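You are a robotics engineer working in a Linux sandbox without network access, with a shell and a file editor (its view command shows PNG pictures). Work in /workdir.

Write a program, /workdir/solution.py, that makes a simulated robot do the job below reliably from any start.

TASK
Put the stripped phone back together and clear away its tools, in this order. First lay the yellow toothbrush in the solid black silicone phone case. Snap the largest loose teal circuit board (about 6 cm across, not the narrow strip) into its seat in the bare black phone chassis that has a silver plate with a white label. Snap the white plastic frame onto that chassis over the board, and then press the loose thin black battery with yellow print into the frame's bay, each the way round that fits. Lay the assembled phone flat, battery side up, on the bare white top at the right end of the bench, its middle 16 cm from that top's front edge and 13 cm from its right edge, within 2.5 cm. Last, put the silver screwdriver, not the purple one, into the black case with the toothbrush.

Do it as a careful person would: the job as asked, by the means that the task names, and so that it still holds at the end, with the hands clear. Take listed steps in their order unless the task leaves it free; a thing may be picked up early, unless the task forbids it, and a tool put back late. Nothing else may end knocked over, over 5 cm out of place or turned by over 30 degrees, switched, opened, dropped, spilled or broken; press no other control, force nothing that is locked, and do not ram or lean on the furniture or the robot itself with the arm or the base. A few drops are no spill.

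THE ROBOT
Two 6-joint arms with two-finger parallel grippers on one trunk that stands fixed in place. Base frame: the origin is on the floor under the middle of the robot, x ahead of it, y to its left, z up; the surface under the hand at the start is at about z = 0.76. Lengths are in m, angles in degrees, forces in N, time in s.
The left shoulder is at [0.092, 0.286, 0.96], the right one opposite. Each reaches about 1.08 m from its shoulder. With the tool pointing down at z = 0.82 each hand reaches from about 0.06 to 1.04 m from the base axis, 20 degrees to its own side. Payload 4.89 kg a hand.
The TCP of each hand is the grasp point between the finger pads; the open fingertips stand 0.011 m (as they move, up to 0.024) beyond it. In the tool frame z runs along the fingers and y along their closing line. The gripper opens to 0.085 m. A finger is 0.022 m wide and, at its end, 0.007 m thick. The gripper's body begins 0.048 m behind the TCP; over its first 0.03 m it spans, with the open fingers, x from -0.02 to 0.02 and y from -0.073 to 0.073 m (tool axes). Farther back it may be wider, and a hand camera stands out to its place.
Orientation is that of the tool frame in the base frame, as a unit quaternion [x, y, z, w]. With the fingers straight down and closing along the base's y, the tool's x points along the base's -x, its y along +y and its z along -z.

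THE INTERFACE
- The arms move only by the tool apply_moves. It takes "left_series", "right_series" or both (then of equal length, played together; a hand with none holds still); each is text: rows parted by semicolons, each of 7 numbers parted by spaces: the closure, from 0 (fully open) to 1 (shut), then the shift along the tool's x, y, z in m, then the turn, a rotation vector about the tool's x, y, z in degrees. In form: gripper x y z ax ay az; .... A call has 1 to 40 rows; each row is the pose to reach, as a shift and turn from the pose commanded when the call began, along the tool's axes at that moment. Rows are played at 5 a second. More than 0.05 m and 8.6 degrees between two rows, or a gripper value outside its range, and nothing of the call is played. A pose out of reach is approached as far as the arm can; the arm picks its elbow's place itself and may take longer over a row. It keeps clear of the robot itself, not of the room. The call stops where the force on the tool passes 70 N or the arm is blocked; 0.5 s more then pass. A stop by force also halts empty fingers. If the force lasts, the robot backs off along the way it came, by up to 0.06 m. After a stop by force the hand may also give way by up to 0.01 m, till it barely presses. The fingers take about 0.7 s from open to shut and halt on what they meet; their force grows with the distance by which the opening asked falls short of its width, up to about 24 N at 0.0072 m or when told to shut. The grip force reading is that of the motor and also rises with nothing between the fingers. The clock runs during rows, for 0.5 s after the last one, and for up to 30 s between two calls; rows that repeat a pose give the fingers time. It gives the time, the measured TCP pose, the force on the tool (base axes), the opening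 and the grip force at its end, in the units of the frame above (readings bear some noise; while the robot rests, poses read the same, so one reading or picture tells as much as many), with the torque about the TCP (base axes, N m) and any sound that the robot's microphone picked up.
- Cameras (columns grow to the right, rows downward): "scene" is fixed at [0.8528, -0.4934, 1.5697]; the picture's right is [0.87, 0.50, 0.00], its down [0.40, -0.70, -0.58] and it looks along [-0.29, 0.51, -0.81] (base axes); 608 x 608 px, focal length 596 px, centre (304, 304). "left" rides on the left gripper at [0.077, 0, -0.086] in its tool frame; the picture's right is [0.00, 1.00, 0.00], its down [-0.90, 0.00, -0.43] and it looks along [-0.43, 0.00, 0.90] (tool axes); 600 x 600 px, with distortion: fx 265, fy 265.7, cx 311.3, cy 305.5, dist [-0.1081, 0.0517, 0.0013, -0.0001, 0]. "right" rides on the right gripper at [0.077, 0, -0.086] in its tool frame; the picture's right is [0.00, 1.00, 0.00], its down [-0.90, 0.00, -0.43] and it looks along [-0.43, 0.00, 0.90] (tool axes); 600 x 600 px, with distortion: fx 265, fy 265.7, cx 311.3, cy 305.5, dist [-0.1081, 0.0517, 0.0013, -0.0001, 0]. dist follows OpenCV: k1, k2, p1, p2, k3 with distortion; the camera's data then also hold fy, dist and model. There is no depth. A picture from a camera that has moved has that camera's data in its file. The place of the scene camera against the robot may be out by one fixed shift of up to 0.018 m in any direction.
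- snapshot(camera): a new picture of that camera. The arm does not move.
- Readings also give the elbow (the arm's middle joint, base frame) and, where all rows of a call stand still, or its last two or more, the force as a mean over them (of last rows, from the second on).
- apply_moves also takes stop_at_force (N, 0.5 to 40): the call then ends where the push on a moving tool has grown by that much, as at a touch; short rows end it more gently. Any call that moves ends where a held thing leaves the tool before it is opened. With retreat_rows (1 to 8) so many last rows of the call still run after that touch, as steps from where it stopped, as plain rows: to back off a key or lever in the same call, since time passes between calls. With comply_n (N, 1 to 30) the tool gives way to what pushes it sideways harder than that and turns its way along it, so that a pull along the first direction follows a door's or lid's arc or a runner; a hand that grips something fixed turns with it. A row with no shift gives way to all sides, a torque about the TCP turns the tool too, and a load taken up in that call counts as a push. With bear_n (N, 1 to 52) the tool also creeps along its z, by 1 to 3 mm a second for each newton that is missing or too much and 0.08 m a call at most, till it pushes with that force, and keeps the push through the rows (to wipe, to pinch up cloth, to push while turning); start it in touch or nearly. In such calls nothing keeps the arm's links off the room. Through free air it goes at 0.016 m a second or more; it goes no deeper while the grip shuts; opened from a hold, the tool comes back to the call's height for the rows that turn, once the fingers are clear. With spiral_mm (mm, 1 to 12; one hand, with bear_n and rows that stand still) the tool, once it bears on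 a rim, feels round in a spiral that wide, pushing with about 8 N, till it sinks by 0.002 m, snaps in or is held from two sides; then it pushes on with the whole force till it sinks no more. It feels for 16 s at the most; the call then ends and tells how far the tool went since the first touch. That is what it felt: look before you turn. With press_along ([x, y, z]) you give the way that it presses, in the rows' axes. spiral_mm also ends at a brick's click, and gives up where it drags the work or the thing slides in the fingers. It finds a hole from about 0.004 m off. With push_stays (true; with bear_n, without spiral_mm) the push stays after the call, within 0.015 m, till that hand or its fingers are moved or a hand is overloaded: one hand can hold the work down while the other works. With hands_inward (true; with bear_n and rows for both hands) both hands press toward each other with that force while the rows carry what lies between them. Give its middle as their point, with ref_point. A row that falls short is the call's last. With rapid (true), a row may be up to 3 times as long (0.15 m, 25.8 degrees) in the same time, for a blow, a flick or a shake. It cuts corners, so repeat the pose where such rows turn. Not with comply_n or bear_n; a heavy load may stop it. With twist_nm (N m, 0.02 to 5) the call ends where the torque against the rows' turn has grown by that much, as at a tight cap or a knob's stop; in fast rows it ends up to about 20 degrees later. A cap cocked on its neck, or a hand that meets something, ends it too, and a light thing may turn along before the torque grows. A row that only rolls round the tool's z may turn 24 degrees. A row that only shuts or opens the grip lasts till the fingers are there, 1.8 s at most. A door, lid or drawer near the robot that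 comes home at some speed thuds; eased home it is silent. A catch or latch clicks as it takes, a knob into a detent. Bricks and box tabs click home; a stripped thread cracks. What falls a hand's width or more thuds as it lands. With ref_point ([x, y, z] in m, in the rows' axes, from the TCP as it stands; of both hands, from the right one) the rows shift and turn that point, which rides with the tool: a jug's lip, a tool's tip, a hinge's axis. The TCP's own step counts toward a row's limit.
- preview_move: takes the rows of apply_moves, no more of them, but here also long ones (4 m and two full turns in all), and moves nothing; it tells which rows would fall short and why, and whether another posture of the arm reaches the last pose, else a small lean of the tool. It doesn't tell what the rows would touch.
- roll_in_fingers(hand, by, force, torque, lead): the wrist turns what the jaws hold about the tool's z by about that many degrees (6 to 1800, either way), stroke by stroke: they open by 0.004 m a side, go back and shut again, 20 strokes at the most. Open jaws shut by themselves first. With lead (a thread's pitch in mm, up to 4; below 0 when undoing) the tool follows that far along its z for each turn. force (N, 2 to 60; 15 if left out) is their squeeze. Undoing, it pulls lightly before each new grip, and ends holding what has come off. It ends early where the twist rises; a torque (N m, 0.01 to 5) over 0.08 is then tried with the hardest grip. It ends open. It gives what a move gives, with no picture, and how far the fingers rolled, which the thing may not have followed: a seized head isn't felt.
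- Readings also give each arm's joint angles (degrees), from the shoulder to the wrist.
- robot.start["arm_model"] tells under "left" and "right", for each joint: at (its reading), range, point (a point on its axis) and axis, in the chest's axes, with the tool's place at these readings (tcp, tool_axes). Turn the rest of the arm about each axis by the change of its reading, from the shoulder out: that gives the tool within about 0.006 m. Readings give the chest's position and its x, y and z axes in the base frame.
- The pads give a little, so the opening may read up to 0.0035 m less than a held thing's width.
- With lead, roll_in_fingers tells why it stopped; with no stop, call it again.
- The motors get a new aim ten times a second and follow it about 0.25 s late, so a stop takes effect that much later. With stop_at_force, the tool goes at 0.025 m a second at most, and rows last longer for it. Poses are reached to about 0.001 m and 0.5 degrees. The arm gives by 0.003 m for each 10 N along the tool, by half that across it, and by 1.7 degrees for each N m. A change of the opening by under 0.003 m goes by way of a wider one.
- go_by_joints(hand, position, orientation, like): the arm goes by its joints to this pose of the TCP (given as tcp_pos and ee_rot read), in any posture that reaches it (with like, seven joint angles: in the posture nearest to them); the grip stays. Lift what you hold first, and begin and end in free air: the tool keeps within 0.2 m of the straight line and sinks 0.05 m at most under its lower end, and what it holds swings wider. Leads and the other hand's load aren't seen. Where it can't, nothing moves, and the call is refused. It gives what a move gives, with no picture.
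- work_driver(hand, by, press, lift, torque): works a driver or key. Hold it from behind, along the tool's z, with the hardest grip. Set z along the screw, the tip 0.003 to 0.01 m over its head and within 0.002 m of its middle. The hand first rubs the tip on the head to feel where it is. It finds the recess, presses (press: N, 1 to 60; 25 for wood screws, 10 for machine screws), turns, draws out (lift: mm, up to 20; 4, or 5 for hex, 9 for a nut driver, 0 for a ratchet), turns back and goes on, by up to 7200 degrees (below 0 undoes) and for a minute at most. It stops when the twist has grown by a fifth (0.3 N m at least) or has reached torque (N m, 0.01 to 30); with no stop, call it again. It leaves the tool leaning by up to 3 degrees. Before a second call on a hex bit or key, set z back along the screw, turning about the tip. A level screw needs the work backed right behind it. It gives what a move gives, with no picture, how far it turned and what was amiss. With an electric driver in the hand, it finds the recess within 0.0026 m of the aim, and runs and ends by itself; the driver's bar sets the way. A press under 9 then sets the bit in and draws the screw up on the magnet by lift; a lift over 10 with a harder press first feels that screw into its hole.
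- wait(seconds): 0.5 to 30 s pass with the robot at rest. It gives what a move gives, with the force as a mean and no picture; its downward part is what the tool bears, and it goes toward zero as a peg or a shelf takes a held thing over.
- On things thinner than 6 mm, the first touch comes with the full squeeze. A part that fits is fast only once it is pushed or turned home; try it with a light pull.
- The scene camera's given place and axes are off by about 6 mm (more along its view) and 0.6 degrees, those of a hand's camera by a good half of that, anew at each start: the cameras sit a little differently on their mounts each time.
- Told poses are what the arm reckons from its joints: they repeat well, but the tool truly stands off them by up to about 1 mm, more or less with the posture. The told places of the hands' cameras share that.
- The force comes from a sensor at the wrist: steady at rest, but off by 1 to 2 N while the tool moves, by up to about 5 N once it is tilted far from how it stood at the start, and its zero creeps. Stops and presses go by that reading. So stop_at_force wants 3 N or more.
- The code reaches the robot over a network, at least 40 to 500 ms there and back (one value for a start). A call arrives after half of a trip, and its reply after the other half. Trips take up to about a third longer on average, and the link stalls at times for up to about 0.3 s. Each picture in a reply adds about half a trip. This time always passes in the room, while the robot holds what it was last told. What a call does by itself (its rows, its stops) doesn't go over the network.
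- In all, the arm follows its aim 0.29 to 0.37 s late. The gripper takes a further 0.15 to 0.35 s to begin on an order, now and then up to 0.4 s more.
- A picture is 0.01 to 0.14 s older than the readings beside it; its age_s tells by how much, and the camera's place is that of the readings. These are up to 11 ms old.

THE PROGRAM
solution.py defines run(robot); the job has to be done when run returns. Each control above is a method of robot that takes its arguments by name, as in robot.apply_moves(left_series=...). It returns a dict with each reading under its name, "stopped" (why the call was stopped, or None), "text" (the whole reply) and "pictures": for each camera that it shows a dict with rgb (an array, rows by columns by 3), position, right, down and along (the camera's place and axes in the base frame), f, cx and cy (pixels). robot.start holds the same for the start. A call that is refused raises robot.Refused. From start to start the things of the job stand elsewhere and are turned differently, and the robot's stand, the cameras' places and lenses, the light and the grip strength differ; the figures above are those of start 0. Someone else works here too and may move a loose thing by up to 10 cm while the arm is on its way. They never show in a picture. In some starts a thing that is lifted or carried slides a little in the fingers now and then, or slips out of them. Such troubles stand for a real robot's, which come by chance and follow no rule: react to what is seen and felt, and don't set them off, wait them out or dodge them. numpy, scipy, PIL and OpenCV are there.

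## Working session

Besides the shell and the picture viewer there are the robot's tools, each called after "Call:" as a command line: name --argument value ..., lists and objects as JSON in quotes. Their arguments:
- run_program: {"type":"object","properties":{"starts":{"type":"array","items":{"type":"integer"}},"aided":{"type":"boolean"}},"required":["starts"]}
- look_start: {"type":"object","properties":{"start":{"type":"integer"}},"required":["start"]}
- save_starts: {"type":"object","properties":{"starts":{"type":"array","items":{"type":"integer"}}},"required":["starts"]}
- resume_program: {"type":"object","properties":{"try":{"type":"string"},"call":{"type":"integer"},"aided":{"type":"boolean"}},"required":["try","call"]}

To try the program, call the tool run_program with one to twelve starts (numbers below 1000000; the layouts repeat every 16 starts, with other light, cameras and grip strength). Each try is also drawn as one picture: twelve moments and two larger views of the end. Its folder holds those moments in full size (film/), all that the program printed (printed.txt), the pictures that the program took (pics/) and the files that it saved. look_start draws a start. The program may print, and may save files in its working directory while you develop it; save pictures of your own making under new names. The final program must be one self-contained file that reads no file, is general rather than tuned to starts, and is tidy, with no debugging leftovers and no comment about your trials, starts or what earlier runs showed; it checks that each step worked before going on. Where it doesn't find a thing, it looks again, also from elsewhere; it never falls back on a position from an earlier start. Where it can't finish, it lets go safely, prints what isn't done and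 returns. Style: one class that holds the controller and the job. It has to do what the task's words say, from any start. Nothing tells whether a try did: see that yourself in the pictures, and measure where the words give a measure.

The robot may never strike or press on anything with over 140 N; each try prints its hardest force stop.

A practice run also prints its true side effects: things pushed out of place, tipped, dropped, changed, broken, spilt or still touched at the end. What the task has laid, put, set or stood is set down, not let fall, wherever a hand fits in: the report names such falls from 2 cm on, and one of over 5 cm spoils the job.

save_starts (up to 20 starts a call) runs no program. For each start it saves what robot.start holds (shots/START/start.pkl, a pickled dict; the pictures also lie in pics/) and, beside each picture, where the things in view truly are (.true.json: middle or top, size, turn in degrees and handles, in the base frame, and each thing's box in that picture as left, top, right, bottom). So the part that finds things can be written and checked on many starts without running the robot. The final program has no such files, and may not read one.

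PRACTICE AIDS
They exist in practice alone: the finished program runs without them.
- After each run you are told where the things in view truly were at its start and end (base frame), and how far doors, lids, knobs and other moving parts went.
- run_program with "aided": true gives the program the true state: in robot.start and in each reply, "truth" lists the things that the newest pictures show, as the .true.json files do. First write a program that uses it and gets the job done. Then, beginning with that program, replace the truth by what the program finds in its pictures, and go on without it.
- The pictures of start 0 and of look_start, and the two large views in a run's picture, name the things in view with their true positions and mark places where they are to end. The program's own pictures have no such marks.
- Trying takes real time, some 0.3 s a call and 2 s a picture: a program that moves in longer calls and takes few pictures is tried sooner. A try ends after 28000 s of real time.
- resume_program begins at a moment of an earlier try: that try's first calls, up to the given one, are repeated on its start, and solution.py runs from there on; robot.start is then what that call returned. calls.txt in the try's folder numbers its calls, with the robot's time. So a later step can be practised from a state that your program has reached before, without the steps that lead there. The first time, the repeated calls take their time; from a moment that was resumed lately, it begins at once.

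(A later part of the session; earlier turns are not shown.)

```bash
cd /workdir && ls && ls src dev && wc -l src/* && cat build.sh && cat src/1_head* src/2_init*
```

```text
__pycache__
build.sh
dev
pics
runs
shots
solution.py
src
start0
dev:
a.png
a0.png
a1.png
b.png
base.py
brief.sh
cal.py
core.py
drops.sh
ds.py
e1.py
e2.py
e_common.py
exp_head.py
exp_tail.py
geo.py
logger.py
m0.png
m1.png
mkexp.sh
refine.py
rolled.py
show.py
src_012
src_014
sweep.py
t.py
t1.py
t2.py
t3.py
truths.py
vt.py
x0.npy
x_balance.py
x_drop.py
x_drop2.py

src:
1_head.py
2_init.py
3_vision.py
4_motion.py
5_find.py
6_job.py
  177 src/1_head.py
   19 src/2_init.py
  307 src/3_vision.py
  109 src/4_motion.py
  152 src/5_find.py
  353 src/6_job.py
 1117 total
#!/bin/sh
# build.sh           -> final solution.py ; build.sh dev [extra.py] -> with logger
cd /workdir
cat src/1_head.py src/2_init.py src/3_vision.py src/4_motion.py src/5_find.py src/6_job.py > solution.py
cp solution.py dev/core.py
[ "$1" = dev ] && cat dev/logger.py $2 >> solution.py
python3 -m py_compile solution.py
"""Reassemble the stripped phone and clear its tools away into the silicone case.

Every thing is described by the edges that a camera sees on it.  The hand cameras are
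calibrated on the tablecloth, the things are found by these edges, and each part is lined up
with its seat in pictures that show both.  Heights are felt by touch.
"""
import math
from collections import namedtuple
from types import SimpleNamespace

import cv2
import numpy as np
from scipy import fft
from scipy.optimize import least_squares
from scipy.spatial.transform import Rotation

MM = 0.001
TABLE = 0.76
OPEN = 0.085
DOWN = np.diag([-1.0, 1.0, -1.0, 1.0])
SHOULDERS = {"left": np.array([0.06, 0.42]), "right": np.array([0.06, -0.42])}
PARKING = {"left": (0.45, 0.45), "right": (0.42, -0.5)}
REACH = 0.91

# Heights of the TCP: over all that lies flat, for a look around, and over all that stands.
LOW, MIDDLE, HIGH = TABLE + 0.052, TABLE + 0.15, TABLE + 0.25

# Places on the bench, from the front right corner of the white top.
GOAL = (0.152, 0.133)
HAND_OVER = (0.075, 0.2)
STATIONS = {"right": ((0.07, 0.38), (0.26, 0.31)), "left": ((0.09, 0.59), (0.28, 0.59), (0.28, 0.42), (0.09, 0.42))}

# How the inside of an outline differs from its outside, as weights of log red, green and blue.
BRIGHT = (0.33, 0.34, 0.33)
DARK = (-0.33, -0.34, -0.33)
WHITE = (0.0, 0.2, 0.8)
CLEAR = (0.0, -0.2, -0.8)
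BLACK = (-0.7, -0.3, 0.0)
TEAL = (-1.0, 0.5, 0.5)
YELLOW = (0.5, 0.5, -1.0)
ORANGE = (1.0, -1.0, 0.0)
PURPLE = (0.5, -1.0, 0.5)
STEEL = (-1.0, 0.0, 1.0)
LIME = (-0.6, 1.6, -1.0)

# Outlines in mm, in each thing's own axes (y along it, z up from its underside):
# (kind, numbers, height of the upper edge, height of the lower edge, contrast).
# A box is (left, bottom, right, top, corner radius); a ring is a polygon and a line an open one,
# both with the inside to their left; a rod is a list of (y, radius).
SCREWDRIVER = ((-61, 0.8), (-36, 1.1), (-25, 3.1), (-24, 3.7), (-5, 3.7), (-3, 4.1), (52, 4.1), (53, 5.3), (58, 5.3),
               (61, 3.0))
SHAPES = {
    "plate": [
        ("box", (-27.8, -49.9, 22.9, 6.9, 1.5), 3.0, 3.0, BRIGHT),
        ("box", (-16.4, -26.0, 14.7, -0.9, 2.0), 3.0, 3.0, BRIGHT),
        ("box", (-25.4, 0.1, -21.6, 3.9, 1.9), 3.0, 3.0, DARK),
        ("box", (16.3, -47.3, 20.0, -43.6, 1.8), 3.0, 3.0, DARK),
        ("box", (-25.2, -32.2, -23.7, -12.8, 0.6), 3.0, 3.0, DARK),
        ("box", (18.8, -26.1, 20.3, -6.8, 0.6), 3.0, 3.0, DARK),
    ],
    "tray": [
        ("box", (-32.0, -66.0, 32.0, 66.0, 8.0), 4.6, 0.3, BLACK),
    ],
    "board seat": [
        ("ring", ((1.7, 15.3), (5.7, 15.3), (5.7, 9.3), (9.1, 9.3), (9.2, 21.1), (11.2, 21.1), (11.2, 9.3),
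                  (13.9, 9.3), (13.9, 21.1), (15.2, 21.1), (15.2, 10.4), (18.7, 10.4), (18.7, 8.8),
                  (26.3, 8.8), (26.3, 24.9), (3.7, 24.9), (1.7, 20.6)), 3.2, 3.2, BRIGHT),
        ("box", (-12.9, 21.0, -4.1, 30.3, 2.0), 3.2, 3.2, BRIGHT),
        ("box", (-5.2, 43.1, 3.2, 49.2, 1.5), 3.0, 3.0, BRIGHT),
        ("box", (-22.6, 42.8, -18.4, 54.2, 1.5), 3.0, 3.0, BRIGHT),
    ],
    "board": [
        ("ring", ((-27.0, -13.6), (-13.0, -27.7), (-9.8, -27.7), (-9.5, -20.2), (-6.4, -20.2), (-6.4, -9.7),
                  (2.6, -9.5), (2.6, -2.5), (23.5, -2.5), (24.5, -15.0), (28.2, -15.0), (28.2, 14.1),
                  (19.1, 26.6), (-19.6, 26.6), (-28.2, 15.0)), 1.1, 0.2, TEAL),
        ("box", (-27.0, -6.4, 2.3, 19.1, 2.0), 2.2, 2.2, BRIGHT),
        ("box", (-22.9, -2.1, -1.7, 14.7, 0.5), 2.3, 2.3, DARK),
        ("box", (3.3, -0.9, 26.5, 18.8, 2.0), 2.2, 2.2, BRIGHT),
        ("box", (4.6, 0.6, 25.0, 17.1, 1.0), 2.3, 2.3, DARK),
    ],
    "frame": [
        ("box", (-34.1, -68.2, 34.1, 68.2, 9.5), 6.2, 0.9, WHITE),
        ("box", (-28.0, -50.4, 24.0, 7.6, 0.3), 6.4, 5.1, CLEAR),
        ("box", (-4.9, 10.3, 15.0, 24.2, 0.3), 6.3, 5.0, CLEAR),
        ("box", (-27.9, 33.8, -17.2, 46.5, 0.3), 6.5, 5.3, CLEAR),
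        ("box", (-5.7, 41.7, 5.6, 52.8, 3.5), 7.5, 7.5, CLEAR),
    ],
    "cell": [
        ("box", (-24.2, -27.2, 24.2, 27.2, 1.0), 4.7, 0.3, BLACK),
    ],
    "print": [
        ("box", (-12.4, -1.2, 12.0, 8.9, 0.2), 4.6, 4.6, YELLOW),
        ("box", (-24.2, -24.1, 24.2, -18.0, 0.2), 4.6, 4.6, YELLOW),
    ],
    "case": [
        ("box", (-41.0, -82.4, 41.0, 82.4, 11.0), 12.0, 3.0, DARK),
        ("box", (2.9, 53.7, 19.2, 70.1, 8.0), 2.7, 2.7, BRIGHT),
        ("box", (-10.3, 63.8, 2.2, 68.9, 2.5), 2.7, 2.7, BRIGHT),
        ("box", (23.4, 49.2, 28.7, 54.7, 2.6), 2.7, 2.7, BRIGHT),
    ],
    "toothbrush": [
        ("rod", ((-90, 1.5), (-84, 4.2), (-72, 5.4), (-52, 5.9), (-12, 5.4), (8, 4.9), (18, 3.9)), 6.5, 6.5, YELLOW),
        ("rod", ((18, 3.9), (28, 3.3), (43, 2.9), (53, 3.9), (62, 6.1), (72, 7.1), (80, 6.5), (86, 4.4), (89, 1.5)),
         12.0, 12.0, YELLOW),
        ("line", ((4.0, 18.3), (-4.0, 18.3)), 12.0, 12.0, ORANGE),
    ],
    "steel on cloth": [("rod", SCREWDRIVER, 4.8, 4.8, STEEL)],
    "steel on white": [("rod", SCREWDRIVER, 4.8, 4.8, DARK)],
    "steel on black": [("rod", SCREWDRIVER, 4.8, 4.8, BRIGHT)],
    "corner": [
        ("line", ((0, 200), (0, 0), (200, 0)), 0.0, -20.0, BRIGHT),
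    ],
}

# Where the pieces sit in the chassis once they are snapped in, in mm.
SEATS = {"board": (0.3, 36.2, 3.3), "frame": (0.1, -0.6, 1.7), "battery": (-2.2, -22.2, 3.0)}

# How a thing is recognised: the ways it may look (each a list of shapes), how far its edges may stray (mm),
# the share of them that must be found, the hand that usually serves it, and that hand's place for a close
# look (m beyond the thing's middle, height).
Thing = namedtuple("Thing", "looks tolerance least hand beyond height")
THINGS = {
    "toothbrush": Thing([["toothbrush"]], 0.8, 0.45, "right", 0.04, TABLE + 0.085),
    "case": Thing([["case"]], 0.7, 0.5, "right", 0.04, TABLE + 0.085),
    "screwdriver": Thing([["steel on cloth"], ["steel on white"], ["steel on black"]], 0.6, 0.4, "right", 0.045,
                         TABLE + 0.06),
    "board": Thing([["board"]], 0.45, 0.5, "left", 0.055, LOW),
    "frame": Thing([["frame"]], 0.45, 0.6, "left", 0.055, LOW),
    "battery": Thing([["cell", "print"]], 0.45, 0.5, "left", 0.055, LOW),
    "chassis": Thing([["tray", "plate", "board seat"]], 0.45, 0.55, "left", 0.055, LOW),
    "chassis with board": Thing([["tray", "plate", "board: board"]], 0.45, 0.55, "left", 0.055, LOW),
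    "chassis with frame": Thing([["plate", "frame: frame"]], 0.45, 0.55, "left", 0.055, LOW),
    "phone": Thing([["frame: frame", "battery: print"]], 0.6, 0.5, "left", 0.015, TABLE + 0.075),
}

# Colours that the slim things must show along their axis: (from y, to y, weights, least, most).
PAINT = {
    "toothbrush": [(-55, 10, YELLOW, 0.6, 3.0), (58, 82, ORANGE, -0.4, 0.2)],
    "screwdriver": [(2, 50, STEEL, -0.35, 0.25), (2, 50, PURPLE, -0.15, 0.2), (2, 50, BRIGHT, -1.15, -0.19)],
}

# How a thing is held, in mm: its size, the spot between the fingers, the hand's heading against the thing's
# (degrees), the opening before, the opening asked (which sets the squeeze), the opening that then reads, the
# fingertips' height over its underside, and how high it is carried: low, but so that an end still clears the
# bench if it tips in the fingers.
Grip = namedtuple("Grip", "size spot turn before asked held clearance lift")
GRIPS = {
    "toothbrush": Grip((15, 180, 15), (0, 13), 90, 28, 0, 10.3, 1.0, 45),
    "screwdriver": Grip((11, 122, 11), (0, 5), 90, 20, 0, 8.4, 1.0, 45),
    "board": Grip((58, 57, 3), (0, 4), 90, 62, 55, 56.7, 0.0, 20),
    "frame": Grip((70, 138, 8), (0, 0), 90, 78, 64, 69.1, 3.0, 32),
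    "battery": Grip((50, 56, 5), (0, 0), 90, 56, 45, 49.1, 3.0, 22),
    "phone": Grip((70, 138, 10), (0, -3), 90, 82, 60, 69.0, 4.0, 40),
}

# Grips by the ends, for a part whose sides the fingers cannot get at; on the frame, one goes in its window.
END_GRIPS = {
    "board": GRIPS["board"]._replace(spot=(-4, -0.5), turn=0, before=61, asked=52.5, held=54.3),
    "frame": GRIPS["frame"]._replace(spot=(-2, 38), turn=0, before=70, asked=56, held=60.6),
    "battery": GRIPS["battery"]._replace(turn=0, before=62, asked=51, held=55.0),
}

TOOLS = ("toothbrush", "screwdriver")

# The solid parts of the frame, around the window through which the chassis is seen (left, bottom, right, top).
FRAME_BARS = ((-35, -69, 35, -50), (-35, 7, 35, 69), (-35, -69, -28, 69), (24, -69, 35, 69))

# The assembly: what each part goes onto, what that makes, how high it is lined up over the table (mm), and
# spots on its top to press it home (mm, in its own axes).
Mount = namedtuple("Mount", "base result hover spots")
MOUNTS = {
    "board": Mount("chassis", "chassis with board", 9.5, ((-4, 4, 2.3), (14, 9, 2.3), (-16, 4, 2.3))),
    "frame": Mount("chassis with board", "chassis with frame", 9.5, ((-14, 20, 6.4), (0, -59, 6.4), (18, 40, 6.4))),
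    "battery": Mount("chassis with frame", "phone", 12.5, ((0, 0, 5), (0, 12, 5), (0, -12, 5))),
}


class PhoneJob:
    """The controller of both hands and the job that they do."""

    def __init__(self, robot):
        self.robot, self.now = robot, robot.start
        self.aim = {hand: self.tool(hand) for hand in SHOULDERS}
        self.closure = dict.fromkeys(SHOULDERS, 0.0)
        self.correction = {hand: np.zeros(7) for hand in SHOULDERS}
        self.models = {name: [self.edge_model(look, thing.tolerance) for look in thing.looks]
                       for name, thing in THINGS.items()}
        self.hand = None
        self.calibrated = set()
        self.cloth = self.corner = None
        self.surveys = {}
        self.known = {}
        self.homes = {}
        self.load = None
        self.snaps = 0
```

```bash
cd /workdir && cat src/3_vision*
```

```text
    # ---------------------------------------------------------------- geometry

    @staticmethod
    def pose(x, y, z, yaw):
        """A level pose as a 4 x 4 matrix; yaw in degrees."""
        matrix = np.eye(4)
        matrix[:3, :3] = Rotation.from_euler("z", yaw, degrees=True).as_matrix()
        matrix[:3, 3] = x, y, z
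        return matrix

    @staticmethod
    def yaw(pose):
        return math.degrees(math.atan2(pose[1, 0] - pose[0, 1], pose[0, 0] + pose[1, 1]))

    @staticmethod
    def tilt(pose):
        return math.degrees(math.acos(min(1.0, pose[2, 2])))

    @staticmethod
    def wrap(angle):
        return (angle + 180.0) % 360.0 - 180.0

    @staticmethod
    def fold(angle):
        """The same line's direction within a quarter turn of straight ahead."""
        return (angle + 90.0) % 180.0 - 90.0

    @staticmethod
    def direction(angle):
        return np.array([math.cos(math.radians(angle)), math.sin(math.radians(angle))])

    @staticmethod
    def apart(first, second):
        """The level distance between two poses."""
        return float(np.linalg.norm(first[:2, 3] - second[:2, 3]))

    def level(self, pose, z=TABLE):
        return self.pose(pose[0, 3], pose[1, 3], z, self.yaw(pose))

    @staticmethod
    def apply(pose, points):
        return np.asarray(points, float) @ pose[:3, :3].T + pose[:3, 3]

    @staticmethod
    def nudged(pose, change):
        """The pose shifted by change[:3] and turned about its own origin by change[3:], in base axes."""
        result = pose.copy()
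        result[:3, :3] = Rotation.from_rotvec(change[3:6]).as_matrix() @ pose[:3, :3]
        result[:3, 3] += change[:3]
        return result

    @staticmethod
    def difference(start, end):
        """The change that nudges one pose into another."""
        return np.r_[end[:3, 3] - start[:3, 3], Rotation.from_matrix(end[:3, :3] @ start[:3, :3].T).as_rotvec()]

    @staticmethod
    def corners(kind, numbers):
        """The corners of an outline, in m."""
        if kind == "box":
            left, bottom, right, top, r = numbers
            centres = ((right - r, top - r), (left + r, top - r), (left + r, bottom + r), (right - r, bottom + r))
            numbers = [(x + r * math.cos(a), y + r * math.sin(a)) for k, (x, y) in enumerate(centres)
                       for a in np.linspace(k * math.pi / 2, (k + 1) * math.pi / 2, 7)]
        elif kind == "rod":
            numbers = [(r, y) for y, r in numbers] + [(-r, y) for y, r in numbers[::-1]]
        return np.array(list(numbers) + ([] if kind == "line" else [numbers[0]]), float) * MM

    def edge_model(self, pieces, tolerance=0.45, spacing=1.2 * MM):
        """Points along the outlines of a thing's pieces, with their outward normals, heights and contrasts."""
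        rows = []
        for piece in pieces:
            seat, _, shape = piece.rpartition(": ")
            x, y, z = np.array(SEATS[seat] if seat else (0, 0, 0)) * MM
            for kind, numbers, upper, lower, contrast in SHAPES[shape]:
                corners = self.corners(kind, numbers) + (x, y)
                sides = np.diff(corners, axis=0)
                lengths = np.linalg.norm(sides, axis=1)
                ends = np.cumsum(lengths)
                for s in np.arange(spacing / 2, ends[-1], spacing):
                    k = np.searchsorted(ends, s)
                    along = sides[k] / lengths[k]
                    point = corners[k + 1] - along * (ends[k] - s)
                    rows.append([*point, z + upper * MM, z + lower * MM, along[1], -along[0], ends[-1], *contrast])
        rows = np.array(rows)
        return SimpleNamespace(xy=rows[:, :2], upper=rows[:, 2], lower=rows[:, 3], worth=rows[:, 6] ** -0.5,
                               normal=np.c_[rows[:, 4:6], np.zeros(len(rows))], contrast=rows[:, 7:],
                               hole=np.all(rows[:, 7:] == CLEAR, axis=1), tolerance=tolerance * MM)

    # ---------------------------------------------------------------- pictures

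    @staticmethod
    def finger_length(width):
        """How far the fingertips stand beyond the TCP at this opening; they swing on a linkage."""
        return math.sqrt(0.0575 ** 2 - (width / 2 - 0.0055) ** 2) - 0.0333

    def make_view(self, picture, tool, width, correction):
        """A picture with its corrected camera and a mask of what the gripper leaves free."""
        rgb = cv2.GaussianBlur(np.asarray(picture["rgb"], np.float32), (0, 0), 0.6)
        view = SimpleNamespace(told=picture, tool=tool, rgb=rgb)
        self.correct(view, correction)
        view.free = np.zeros(rgb.shape[:2], np.uint8)
        view.free[4:-4, 4:-4] = 1
        tip, half = self.finger_length(width), width / 2
        self.mask_box(view, tool, (-0.03, 0.022), (-0.04, 0.04), (-0.06, -0.045))
        for side in (-1, 1):
            self.mask_box(view, tool, (-0.013, 0.013), (side * (half - 0.001), side * (half + 0.01)), (-0.03, tip + MM))
            self.mask_box(view, tool, (-0.02, 0.018), (side * (half + 0.002), side * (half + 0.03)), (-0.05, tip - 0.03))
            self.mask_box(view, tool, (-0.02, 0.02), (side * min(half, 0.028), side * 0.075), (-0.06, tip - 0.045))
        view.free[int(0.84 * len(rgb)):] = 0
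        return view

    @staticmethod
    def correct(view, correction):
        """Set the view's camera from the told one and a correction (shift, turn, focal scale)."""
        told = view.told
        axes = Rotation.from_matrix(np.column_stack([told["right"], told["down"], told["along"]]))
        view.position = np.asarray(told["position"]) + axes.apply(correction[:3])
        view.axes = (axes * Rotation.from_rotvec(correction[3:6])).as_matrix()
        view.focal = np.array([told["f"], told.get("fy", told["f"])]) * (1 + correction[6])
        view.centre = np.array([told["cx"], told["cy"]])
        view.dist = np.asarray(told.get("dist", np.zeros(5)), float)

    def mask_box(self, view, pose, xs, ys, zs):
        """Mark what a box hides in the view."""
        grid = np.stack(np.meshgrid(*(np.linspace(*span, 3) for span in (xs, ys, zs))), -1).reshape(-1, 3)
        pixels = self.project(view, self.apply(pose, grid))
        cv2.fillConvexPoly(view.free, cv2.convexHull(np.round(pixels).astype(np.int32)), 0)

    @staticmethod
    def project(view, points):
        local = (points - view.position) @ view.axes
        depth = np.maximum(local[..., 2], 1e-3)
        x, y = np.clip(local[..., 0] / depth, -2, 2), np.clip(local[..., 1] / depth, -2, 2)
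        k1, k2, p1, p2, k3 = view.dist
        r2 = x * x + y * y
        radial = 1 + r2 * (k1 + r2 * (k2 + r2 * k3))
        bent = np.stack([x * radial + 2 * p1 * x * y + p2 * (r2 + 2 * x * x),
                         y * radial + p1 * (r2 + 2 * y * y) + 2 * p2 * x * y], -1)
        return bent * view.focal + view.centre

    @staticmethod
    def on_table(view, pixels):
        """Where the rays through these pixels meet the table."""
        matrix = np.array([[view.focal[0], 0, view.centre[0]], [0, view.focal[1], view.centre[1]], [0, 0, 1]])
        flat = cv2.undistortPointsIter(np.asarray(pixels, float).reshape(-1, 1, 2), matrix, view.dist, None, None,
                                       (cv2.TERM_CRITERIA_COUNT, 12, 0)).reshape(-1, 2)
        rays = np.c_[flat, np.ones(len(flat))] @ view.axes.T
        return view.position + rays * ((TABLE - view.position[2]) / rays[:, 2:])

    @staticmethod
    def sample(image, pixels, smooth=True):
        return cv2.remap(image, pixels.astype(np.float32), None, cv2.INTER_LINEAR if smooth else cv2.INTER_NEAREST)

    def top_view(self, view, centre, count, pitch, z):
        """The plane at height z as seen from above: log colours, where they are valid, and each cell's place."""
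        steps = (np.arange(count) - count // 2) * pitch
        x, y = np.meshgrid(centre[0] + steps, centre[1] + steps)
        places = np.stack([x, y, np.full_like(x, z)], -1)
        pixels = self.project(view, places)
        blur = 0.4 * pitch * view.focal[0] / (view.position[2] - z)
        rgb = cv2.GaussianBlur(view.rgb, (0, 0), blur) if blur > 0.6 else view.rgb
        valid = cv2.erode(self.sample(view.free, pixels, False), np.ones((5, 5), np.uint8)) > 0
        return np.log(self.sample(rgb, pixels) + 12.0), valid, places

    # ---------------------------------------------------------------- finding things by their edges

    def fit(self, views, model, guess, slack=3 * MM, lift=0.3 * MM, lean=0.2):
        """Fit a model's pose to the edges near a guess, in one or more views.

        slack is how far off the guess may be; lift (m) and lean (degrees) say how freely height and tilt may
        change.  The result has the pose and, for the last view, the share of the edges in sight (seen) and the
        share of those that were found (score).
        """
        prior = 1 / np.array([0.05, 0.05, lift, math.radians(lean), math.radians(lean), 1.0])
        steps = np.diag([1e-5] * 3 + [1e-4] * 3)
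        scale = views[-1].focal[0] / np.linalg.norm(guess[:3, 3] - views[-1].position)
        widest, finest = max(slack * scale, 2.5), max(2 * model.tolerance * scale, 2.0)
        change = np.zeros(6)
        for reach in np.maximum([widest, widest, widest / 2, widest / 3, 0, 0], finest):
            poses = [self.nudged(guess, change + step) for step in steps]
            slopes, offsets, weights = [], [], []
            for view in views:
                edges = self.edges_near(view, model, self.nudged(guess, change), reach)
                use = edges.found
                moved = [self.project(view, self.apply(pose, edges.points[use])) - edges.pixels[use] for pose in poses]
                slopes.append(np.sum(np.array(moved) * edges.across[use], 2).T / np.diag(steps))
                offsets.append(edges.offset[use])
                weights.append(edges.weight[use])
            slopes, offsets, weights = np.vstack(slopes), np.hstack(offsets), np.hstack(weights)
            step = np.zeros(6)
            for _ in range(6):
                weight = weights / (1 + ((offsets - slopes @ step) / (0.25 * reach)) ** 2) / reach ** 2
                step = np.linalg.solve(slopes.T @ (slopes * weight[:, None]) + np.diag(prior ** 2),
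                                       slopes.T @ (weight * offsets) - prior ** 2 * change)
            change += step
        pose = self.nudged(guess, change)
        edges = self.edges_near(views[-1], model, pose, finest + 0.5)
        hits = edges.found & edges.aligned & (np.abs(edges.offset) < finest / 2)
        score = model.worth[hits].sum() / max(model.worth[edges.visible].sum(), 0.2 * model.worth.sum())
        return SimpleNamespace(pose=pose, seen=edges.visible.mean(), score=score, view=views[-1], model=model,
                               hits=hits, visible=edges.visible)

    def edges_near(self, view, model, pose, reach):
        """For each model point, the strongest fitting edge within reach pixels across its outline."""
        eye = (view.position - pose[:3, 3]) @ pose[:3, :3]
        facing = np.sum((eye[:2] - model.xy) * model.normal[:, :2], 1) > 0
        points = np.c_[model.xy, np.where(facing != model.hole, model.lower, model.upper)]
        pixels = self.project(view, self.apply(pose, points))
        along = self.project(view, self.apply(pose, points + 1e-4 * np.cross([0, 0, 1], model.normal))) - pixels
        along /= np.linalg.norm(along, axis=1, keepdims=True) + 1e-12
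        across = np.c_[-along[:, 1], along[:, 0]]
        offsets = np.arange(-math.ceil(2 * reach) - 3, math.ceil(2 * reach) + 4) / 2
        line = pixels[:, None] + offsets[:, None] * across[:, None]
        visible = self.sample(view.free, line[:, len(offsets) // 2 - 4:len(offsets) // 2 + 5], False).all(1)
        colours = np.array([self.sample(view.rgb, line + k * along[:, None]) for k in (-1, 0, 1)]) + 12.0
        colours = np.log(colours) if reach > 4 else colours / colours.mean((0, 2), keepdims=True)
        before, middle, after = np.einsum("snkc,nc->snk", colours, model.contrast)
        profile = (before + middle + after) / 3
        drop = profile[:, :-4] - profile[:, 4:]
        inner, left, right = drop[:, 1:-1], drop[:, :-2], drop[:, 2:]
        peaks = (inner >= left) & (inner > right) & (inner > 0.04)
        merit = peaks * np.sqrt(np.maximum(inner, 0)) * np.exp(-0.5 * (offsets[3:-3] / reach) ** 2)
        rows, best = np.arange(len(points)), merit.argmax(1)
        a, b, c = left[rows, best], inner[rows, best], right[rows, best]
        offset = offsets[3:-3][best] + 0.25 * (a - c) / np.minimum(a - 2 * b + c, -1e-6)
        aligned = np.abs(after - before)[rows, best + 3] < 0.55 * b
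        return SimpleNamespace(points=points, pixels=pixels, across=across, offset=offset, aligned=aligned,
                               visible=visible, found=visible & peaks.any(1),
                               weight=np.clip(b / 0.25, 0, 1) * np.where(aligned, 1.0, 0.2))

    def proposals(self, view, model, count=6):
        """Likely poses of a model that lies on the table, from how well the edge directions agree."""
        size, centre = 256, self.on_table(view, [view.centre - (0, 20)])[0]
        pitch = float(np.clip((view.position[2] - TABLE) / 130, 1.3 * MM, 2.4 * MM))
        log, valid, places = self.top_view(view, centre, size, pitch, TABLE + np.median(model.upper))
        channels = []
        for contrast in np.unique(model.contrast, axis=0):
            plane = cv2.GaussianBlur(log @ contrast.astype(np.float32), (0, 0), 0.8)
            slope = (cv2.Sobel(plane, -1, 1, 0) + 1j * cv2.Sobel(plane, -1, 0, 1)) / 8
            field = -slope / np.sqrt(np.abs(slope) ** 2 + 0.03 ** 2) * valid
            channels.append((np.all(model.contrast == contrast, axis=1), fft.fft2(field.astype(np.complex64))))
        points = (model.xy[:, 0] + 1j * model.xy[:, 1]) / pitch
        normals = model.normal[:, 0] + 1j * model.normal[:, 1]
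        turns = int(np.clip(2 * math.pi * np.abs(points).max() / 1.5, 60, 180))
        best, best_yaw = np.full((size, size), -1.0), np.zeros((size, size))
        for angle in np.arange(turns) * 2 * math.pi / turns:
            turned = points * np.exp(1j * angle)
            rows, columns = np.round(turned.imag).astype(int) % size, np.round(turned.real).astype(int) % size
            total = 0
            for members, spectrum in channels:
                template = np.zeros((size, size), np.complex64)
                np.add.at(template, (rows[members], columns[members]), normals[members] * np.exp(1j * angle))
                total = total + spectrum * np.conj(fft.fft2(template))
            agreement = fft.ifft2(total).real / len(points)
            best_yaw[agreement > best] = math.degrees(angle)
            best = np.maximum(best, agreement)
        found = []
        for _ in range(count):
            row, column = np.unravel_index(best.argmax(), best.shape)
            found.append(self.pose(*places[row, column, :2], TABLE, self.wrap(best_yaw[row, column])))
            best[max(row - 4, 0):row + 5, max(column - 4, 0):column + 5] = -1
        return found

    # ---------------------------------------------------------------- calibration

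    def common_points(self, first, second):
        """Pixels of the same spots of the tablecloth in two views."""
        centre = np.mean([self.on_table(view, [view.centre - (0, 60)])[0] for view in (first, second)], 0)
        pitch, images, masks = 0.6 * MM, [], []
        for view in (first, second):
            log, valid, places = self.top_view(view, centre, 500, pitch, TABLE)
            detail = cv2.GaussianBlur(log.mean(2), (0, 0), 0.6) - cv2.GaussianBlur(log.mean(2), (0, 0), 6)
            detail /= np.sqrt(cv2.GaussianBlur(detail ** 2, (0, 0), 10) + 1e-3)
            images.append(np.clip(128 + 50 * detail * valid, 0, 255).astype(np.uint8))
            masks.append(valid & (log[..., 0] - log[..., 2] > 0.12))
        shared = cv2.erode(cv2.morphologyEx((masks[0] & masks[1]).astype(np.uint8), cv2.MORPH_CLOSE, np.ones((7, 7))),
                           np.ones((17, 17)))
        start = cv2.goodFeaturesToTrack(images[0], 300, 0.03, 10, mask=shared, blockSize=9)
        if start is None:
            return np.zeros((0, 2)), np.zeros((0, 2))
        flow = dict(winSize=(21, 21), maxLevel=2)
        there, followed, error = cv2.calcOpticalFlowPyrLK(images[0], images[1], start, None, **flow)
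        back = cv2.calcOpticalFlowPyrLK(images[1], images[0], there, None, **flow)[0]
        good = (followed[:, 0] > 0) & (error[:, 0] < 22) & (np.linalg.norm(back - start, axis=2)[:, 0] < 0.3)
        return tuple(self.project(view, places[0, 0] + np.pad(cells[good, 0] * pitch, ((0, 0), (0, 1))))
                     for view, cells in ((first, start), (second, there)))

    def solve_camera(self, views):
        """The camera correction that makes the views agree on the cloth, and the misfit that is left."""
        spread = np.array([5 * MM] * 3 + [math.radians(0.6)] * 3 + [0.002])
        pairs = [(a, b) for k, a in enumerate(views) for b in views[k + 1:]]
        scaled = np.zeros(7)

        def misfit(values):
            for view in views:
                self.correct(view, values * spread)
            gaps = [(self.on_table(a, pa) - self.on_table(b, pb))[:, :2].ravel() / MM for a, b, pa, pb in spots]
            return np.concatenate(gaps + [0.1 * values] * 20)

        for tolerance in (0.6, 0.2):
            spots = [(a, b, *self.common_points(a, b)) for a, b in pairs]
            spots = [spot for spot in spots if len(spot[2]) >= 8]
            scaled = least_squares(misfit, scaled, loss="cauchy", f_scale=tolerance).x
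            error = np.median(np.abs(misfit(scaled))) * MM
        return scaled * spread, error if sum(len(spot[2]) for spot in spots) >= 200 else math.inf
```

```bash
cd /workdir && cat src/4_motion* src/5_find*
```

```text
    # ---------------------------------------------------------------- moving and feeling

    def tool(self, hand=None):
        """The measured pose of a hand's TCP."""
        hand = hand or self.hand
        pose = np.eye(4)
        pose[:3, :3] = Rotation.from_quat(self.now[hand + "_ee_rot"]).as_matrix()
        pose[:3, 3] = self.now[hand + "_tcp_pos"]
        return pose

    def heading(self):
        """The yaw of the hand: 0 when it closes along the base's y with its camera toward the robot."""
        return self.yaw(self.aim[self.hand] @ DOWN)

    def opening(self):
        return self.now[self.hand + "_grip_width"]

    def tip_height(self):
        """How high the fingertips are over the table."""
        return self.tool()[2, 3] - self.finger_length(self.opening()) - TABLE

    @staticmethod
    def stretch(hand, place):
        """How far a place is from a hand's shoulder, seen from above."""
        return np.linalg.norm(np.asarray(place)[:2] - SHOULDERS[hand])

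    def listen(self, reply):
        """Count the snaps that a reply tells of."""
        self.snaps += any(line.startswith("heard") and "snap" in line for line in reply["text"].splitlines())
        return reply

    def play(self, shifts, turns=None, **options):
        """Play rows of shifts and turns, given in base axes from the commanded pose, and keep track of that pose."""
        hand, aim = self.hand, self.aim[self.hand]
        turns = np.zeros_like(shifts) if turns is None else turns
        rows = np.c_[np.full(len(shifts), self.closure[hand]), shifts @ aim[:3, :3], turns @ aim[:3, :3]]
        series = "; ".join(" ".join(f"{value:.5f}" for value in row) for row in rows)
        self.now = self.listen(self.robot.apply_moves(**{hand + "_series": series}, **options))
        aim = self.nudged(aim, np.r_[shifts[-1], np.radians(turns[-1])])
        gap = self.difference(aim, self.tool())
        astray = np.linalg.norm(gap[:3]) > 1.6 * MM or np.linalg.norm(gap[3:]) > 0.02
        pressing = self.now[hand + "_ft_force"][2] > 2.5 and gap[2] > MM
        self.aim[hand] = self.nudged(aim, gap * (1 if self.now["stopped"] else 0 if pressing else 1 if astray else 0.25))
        return self.now["stopped"]

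    def move(self, position, heading, pace=0.028, lean=(0, 0, 0), **options):
        """Go to a position along a straight line, pointing down, starting and ending gently; tells why it stopped."""
        for _ in range(6):
            start = self.aim[self.hand]
            shift, swing = np.asarray(position) - start[:3, 3], heading - self.heading()
            share = min(1.0, 140.0 / max(abs(swing), 1e-6), 36 * pace / max(np.linalg.norm(shift), 1e-6))
            end = self.nudged(self.pose(0, 0, 0, heading - swing * (1 - share)) @ DOWN, np.r_[0, 0, 0, lean])
            turn = np.degrees(self.difference(start, end)[3:])
            count = max(2, math.ceil(share * np.linalg.norm(shift) / pace), math.ceil(np.linalg.norm(turn) / 5.2))
            ease = (1 - np.cos(np.pi * np.minimum(np.arange(1, count + 2) / count, 1)))[:, None] / 2
            stopped = self.play(ease * share * shift, ease * turn, **options)
            if stopped or share == 1.0:
                return stopped
        return None

    def travel(self, place, height, heading=0.0):
        """Take the empty hand as near to a place as it reaches at this height, leaving the table straight up."""
        if self.tool()[2, 3] < LOW - 5 * MM:
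            self.rise(LOW - self.tool()[2, 3])
        shoulder = SHOULDERS[self.hand]
        offset = np.asarray(place)[:2] - shoulder
        reach = REACH - 0.8 * (height - TABLE) ** 2
        self.move(np.r_[shoulder + offset * min(1.0, reach / np.linalg.norm(offset)), height], heading)

    def set_opening(self, width):
        closure = float(np.clip(1 - width / OPEN, 0, 1))
        if closure != self.closure[self.hand]:
            self.closure[self.hand] = closure
            self.play(np.zeros((2, 3)))

    def rise(self, height, pace=0.008):
        """Move straight up (or down) by this much; tells why it stopped."""
        count = max(2, math.ceil(abs(height) / pace))
        return self.play(np.outer(np.minimum(np.arange(1, count + 2) / count, 1), (0, 0, height)))

    def touch_down(self, depth, force=3.0):
        """Sink slowly until something pushes back; tells why it stopped."""
        count = min(40, math.ceil(depth / (0.6 * MM)))
        return self.play(np.outer(np.arange(1, count + 1) / count, (0, 0, -depth)), stop_at_force=force)

    def park(self):
        """Take the hand up and out of the way."""
        if self.tool()[2, 3] < HIGH - 0.02:
            self.travel(self.tool()[:2, 3], HIGH, self.heading())
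        self.travel(PARKING[self.hand], HIGH)

    def use(self, hand):
        """Make this the working hand: the other one makes room, and a new one gets its camera calibrated."""
        if self.hand != hand:
            self.park()
            self.hand = hand
        if hand not in self.calibrated:
            self.calibrate()

    def look(self):
        """A new view from the hand's camera."""
        picture = self.listen(self.robot.snapshot(camera=self.hand))["pictures"][self.hand]
        return self.make_view(picture, self.tool(), self.opening(), self.correction[self.hand])

    def look_from(self, place, height, heading=0.0):
        self.travel(place, height, heading)
        self.set_opening(OPEN)
        return self.look()

    # ---------------------------------------------------------------- looking around

    def cloth_spot(self, views):
        """The middle of the warm-coloured cloth, as far as both hands reach it with ease."""
        total = count = 0
        for view in views:
            log, valid, places = self.top_view(view, (0.62, 0.0), 160, 4 * MM, TABLE)
            total, count = total + np.clip(log[..., 0] - log[..., 2], -0.5, 0.6) * valid, count + valid
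        warmth = cv2.blur(total / np.maximum(count, 1), (36, 36))
        for shoulder in SHOULDERS.values():
            warmth[np.linalg.norm(places[..., :2] - shoulder, axis=2) > REACH - 0.11] = -1
        return places[np.unravel_index(warmth.argmax(), warmth.shape)][:2]

    def calibrate(self):
        """Find how the hand's camera really sits, from views of the cloth with the wrist turned and shifted."""
        results = []
        for shift in ((0, 0), (0, 0.06), (0.04, 0.03)):
            self.travel(self.cloth + shift, MIDDLE)
            views = [self.look_from(self.cloth + shift + beyond * self.direction(heading), TABLE + 0.065, heading)
                     for beyond, heading in ((0.035, -70), (0.06, 0), (0.01, 0), (0.035, 70))]
            results.append(self.solve_camera(views))
            if results[-1][1] < 0.25 * MM:
                break
        self.correction[self.hand] = min(results, key=lambda result: result[1])[0]
        self.calibrated.add(self.hand)

    def find_corner(self, view):
        """The fit of the white top's front right corner in a view, or None."""
        log, valid, places = self.top_view(view, view.position, 300, 2.5 * MM, TABLE)
        brightness = log.mean(2)
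        white = valid & (np.ptp(log, axis=2) < 0.22) & (brightness > np.percentile(brightness[valid], 97) - 0.4)
        white = cv2.morphologyEx(white.astype(np.uint8), cv2.MORPH_OPEN, np.ones((13, 13), np.uint8))
        count, labels, stats, _ = cv2.connectedComponentsWithStats(white)
        if count < 2:
            return None
        cells = places[labels == 1 + stats[1:, cv2.CC_STAT_AREA].argmax()]
        guess = self.pose(*cells[(cells[:, 0] + cells[:, 1]).argmin()], 0)
        fit = self.fit([view], self.edge_model(["corner"], 1.0, 3 * MM), guess, slack=12 * MM)
        return fit if fit.score > 0.7 and fit.seen > 0.7 else None

    def get_bearings(self):
        """Make room, calibrate the right camera and find the white top, from whose corner the bench is measured."""
        self.hand = "left"
        self.park()
        self.hand = "right"
        self.cloth = self.cloth_spot([self.look_from((0.62, -0.02), HIGH)])
        self.use("right")
        self.travel(self.cloth, HIGH)
        for place in ((0.62, -0.3), (0.7, -0.4), (0.54, -0.2), (0.78, -0.3), (0.6, -0.52)):
            fit = self.find_corner(self.look_from(place, HIGH))
            if fit:
                self.corner = self.level(fit.pose)
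                self.travel(self.cloth, HIGH)
                return
        raise RuntimeError("the white top was not found")

    def bench(self, place):
        """A place on the bench in the base frame."""
        return self.apply(self.corner, (*place, 0))[:2]

    def survey(self, hand, sweep):
        """Views of a hand's part of the bench; each further sweep takes new ones from other places."""
        if sweep or hand not in self.surveys:
            self.use(hand)
            shift, heading = (((0, 0), 0), ((0.06, 0.07), 25), ((-0.06, 0.04), -25))[sweep]
            self.surveys[hand] = [self.look_from(self.bench(np.add(station, shift)), MIDDLE, heading)
                                  for station in STATIONS[hand]]
        return self.surveys[hand]

    def in_work_area(self, pose):
        """Whether a hand gets near there, leaving alone the back of the white top, where tall things stand."""
        back, left, _ = self.apply(np.linalg.inv(self.corner), pose[:3, 3])
        near = min(self.stretch(hand, pose[:2, 3]) for hand in SHOULDERS) < REACH + 0.08
        return near and back > -0.05 and left > 0 and (back < 0.2 or left > 0.2)

    def has_paint(self, name, fit):
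        """Whether a fit shows the thing's own colours, taken against the bright parts of its view."""
        for start, end, weights, least, most in PAINT.get(name, ()):
            white = np.percentile(fit.view.rgb[fit.view.free > 0][::7].mean(1), 90) + 12.0
            points = np.linspace((0, start, 8), (0, end, 8), 25) * MM
            pixels = self.project(fit.view, self.apply(fit.pose, points))[None]
            free = self.sample(fit.view.free, pixels, False)[0] > 0
            values = np.log((self.sample(fit.view.rgb, pixels)[0][free] + 12.0) / white) @ weights
            if not free.any() or not least < np.median(values) < most:
                return False
        return True

    def settle(self, view, model, guess):
        """The better of two fits: lying as guessed, or tilted on top of something."""
        flat = self.fit([view], model, guess, slack=4 * MM)
        propped = self.fit([view], model, flat.pose, lift=4 * MM, lean=4.0)
        return propped if propped.score > flat.score + 0.08 and propped.pose[2, 3] > TABLE - 2 * MM else flat

    def sightings(self, name, views, near=None):
        """Where the views show a thing, best first: anywhere, or in all its looks near a known pose."""
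        fits = []
        for view in views:
            for model in self.models[name][:1 if near is None else None]:
                guesses = self.proposals(view, model)
                if near is not None:
                    guesses = [near] + [guess for guess in guesses if self.apart(guess, near) < 0.16]
                fits += [self.settle(view, model, guess) for guess in guesses]
        found = []
        for fit in sorted(fits, key=lambda fit: -fit.score * min(fit.seen + 0.3, 1.0)):
            fresh = all(self.apart(fit.pose, other.pose) > 0.03 for other in found)
            if fresh and fit.score > 0.85 * THINGS[name].least and fit.seen > 0.35 and self.has_paint(name, fit):
                found.append(fit)
        return [fit for fit in found if self.in_work_area(fit.pose)]

    def hand_for(self, place, wish):
        """The wished hand if it reaches a place, or else the nearer one."""
        return wish if self.stretch(wish, place) <= REACH else min(SHOULDERS, key=lambda hand: self.stretch(hand, place))

    def inspect(self, name, lead, hand=None):
        """Look closely where a thing should be, following it if it is near; its fit, or None."""
        thing = THINGS[name]
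        for _ in range(3):
            self.use(self.hand_for(lead[:2, 3], hand or thing.hand))
            heading = self.fold(self.yaw(lead) + 90)
            view = self.look_from(lead[:2, 3] + thing.beyond * self.direction(heading), thing.height, heading)
            fit = next(iter(self.sightings(name, [view], lead)), None)
            if fit is None:
                return None
            if self.apart(fit.pose, lead) < 0.015 and abs(self.fold(self.yaw(fit.pose) - self.yaw(lead))) < 15:
                return fit if fit.score > thing.least else None
            lead = fit.pose
        return None

    def leads(self, name):
        """Poses worth a close look for a thing, likeliest first; when they run out, it looks around anew."""
        own = THINGS[name].hand
        for sweep in range(3):
            for hand in [own] + [other for other in SHOULDERS if other != own and sweep]:
                if name in self.known and not sweep:
                    poses = [self.known[name]]
                else:
                    poses = [fit.pose for fit in self.sightings(name, self.survey(hand, sweep))[:2]]
                for pose in poses:
                    yield pose
                    if pose is poses[0]:
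                        view = self.look_from(pose[:2, 3], MIDDLE)
                        yield from [fit.pose for fit in self.sightings(name, [view], pose)[:2]]

    def locate(self, name, hand=None):
        """A close fit of a thing as it lies now; the hand that took the view is then the working one."""
        for lead in self.leads(name):
            fit = self.inspect(name, lead, hand)
            if fit:
                self.known[name] = fit.pose
                return fit
        raise RuntimeError(f"the {name} was not found")
```

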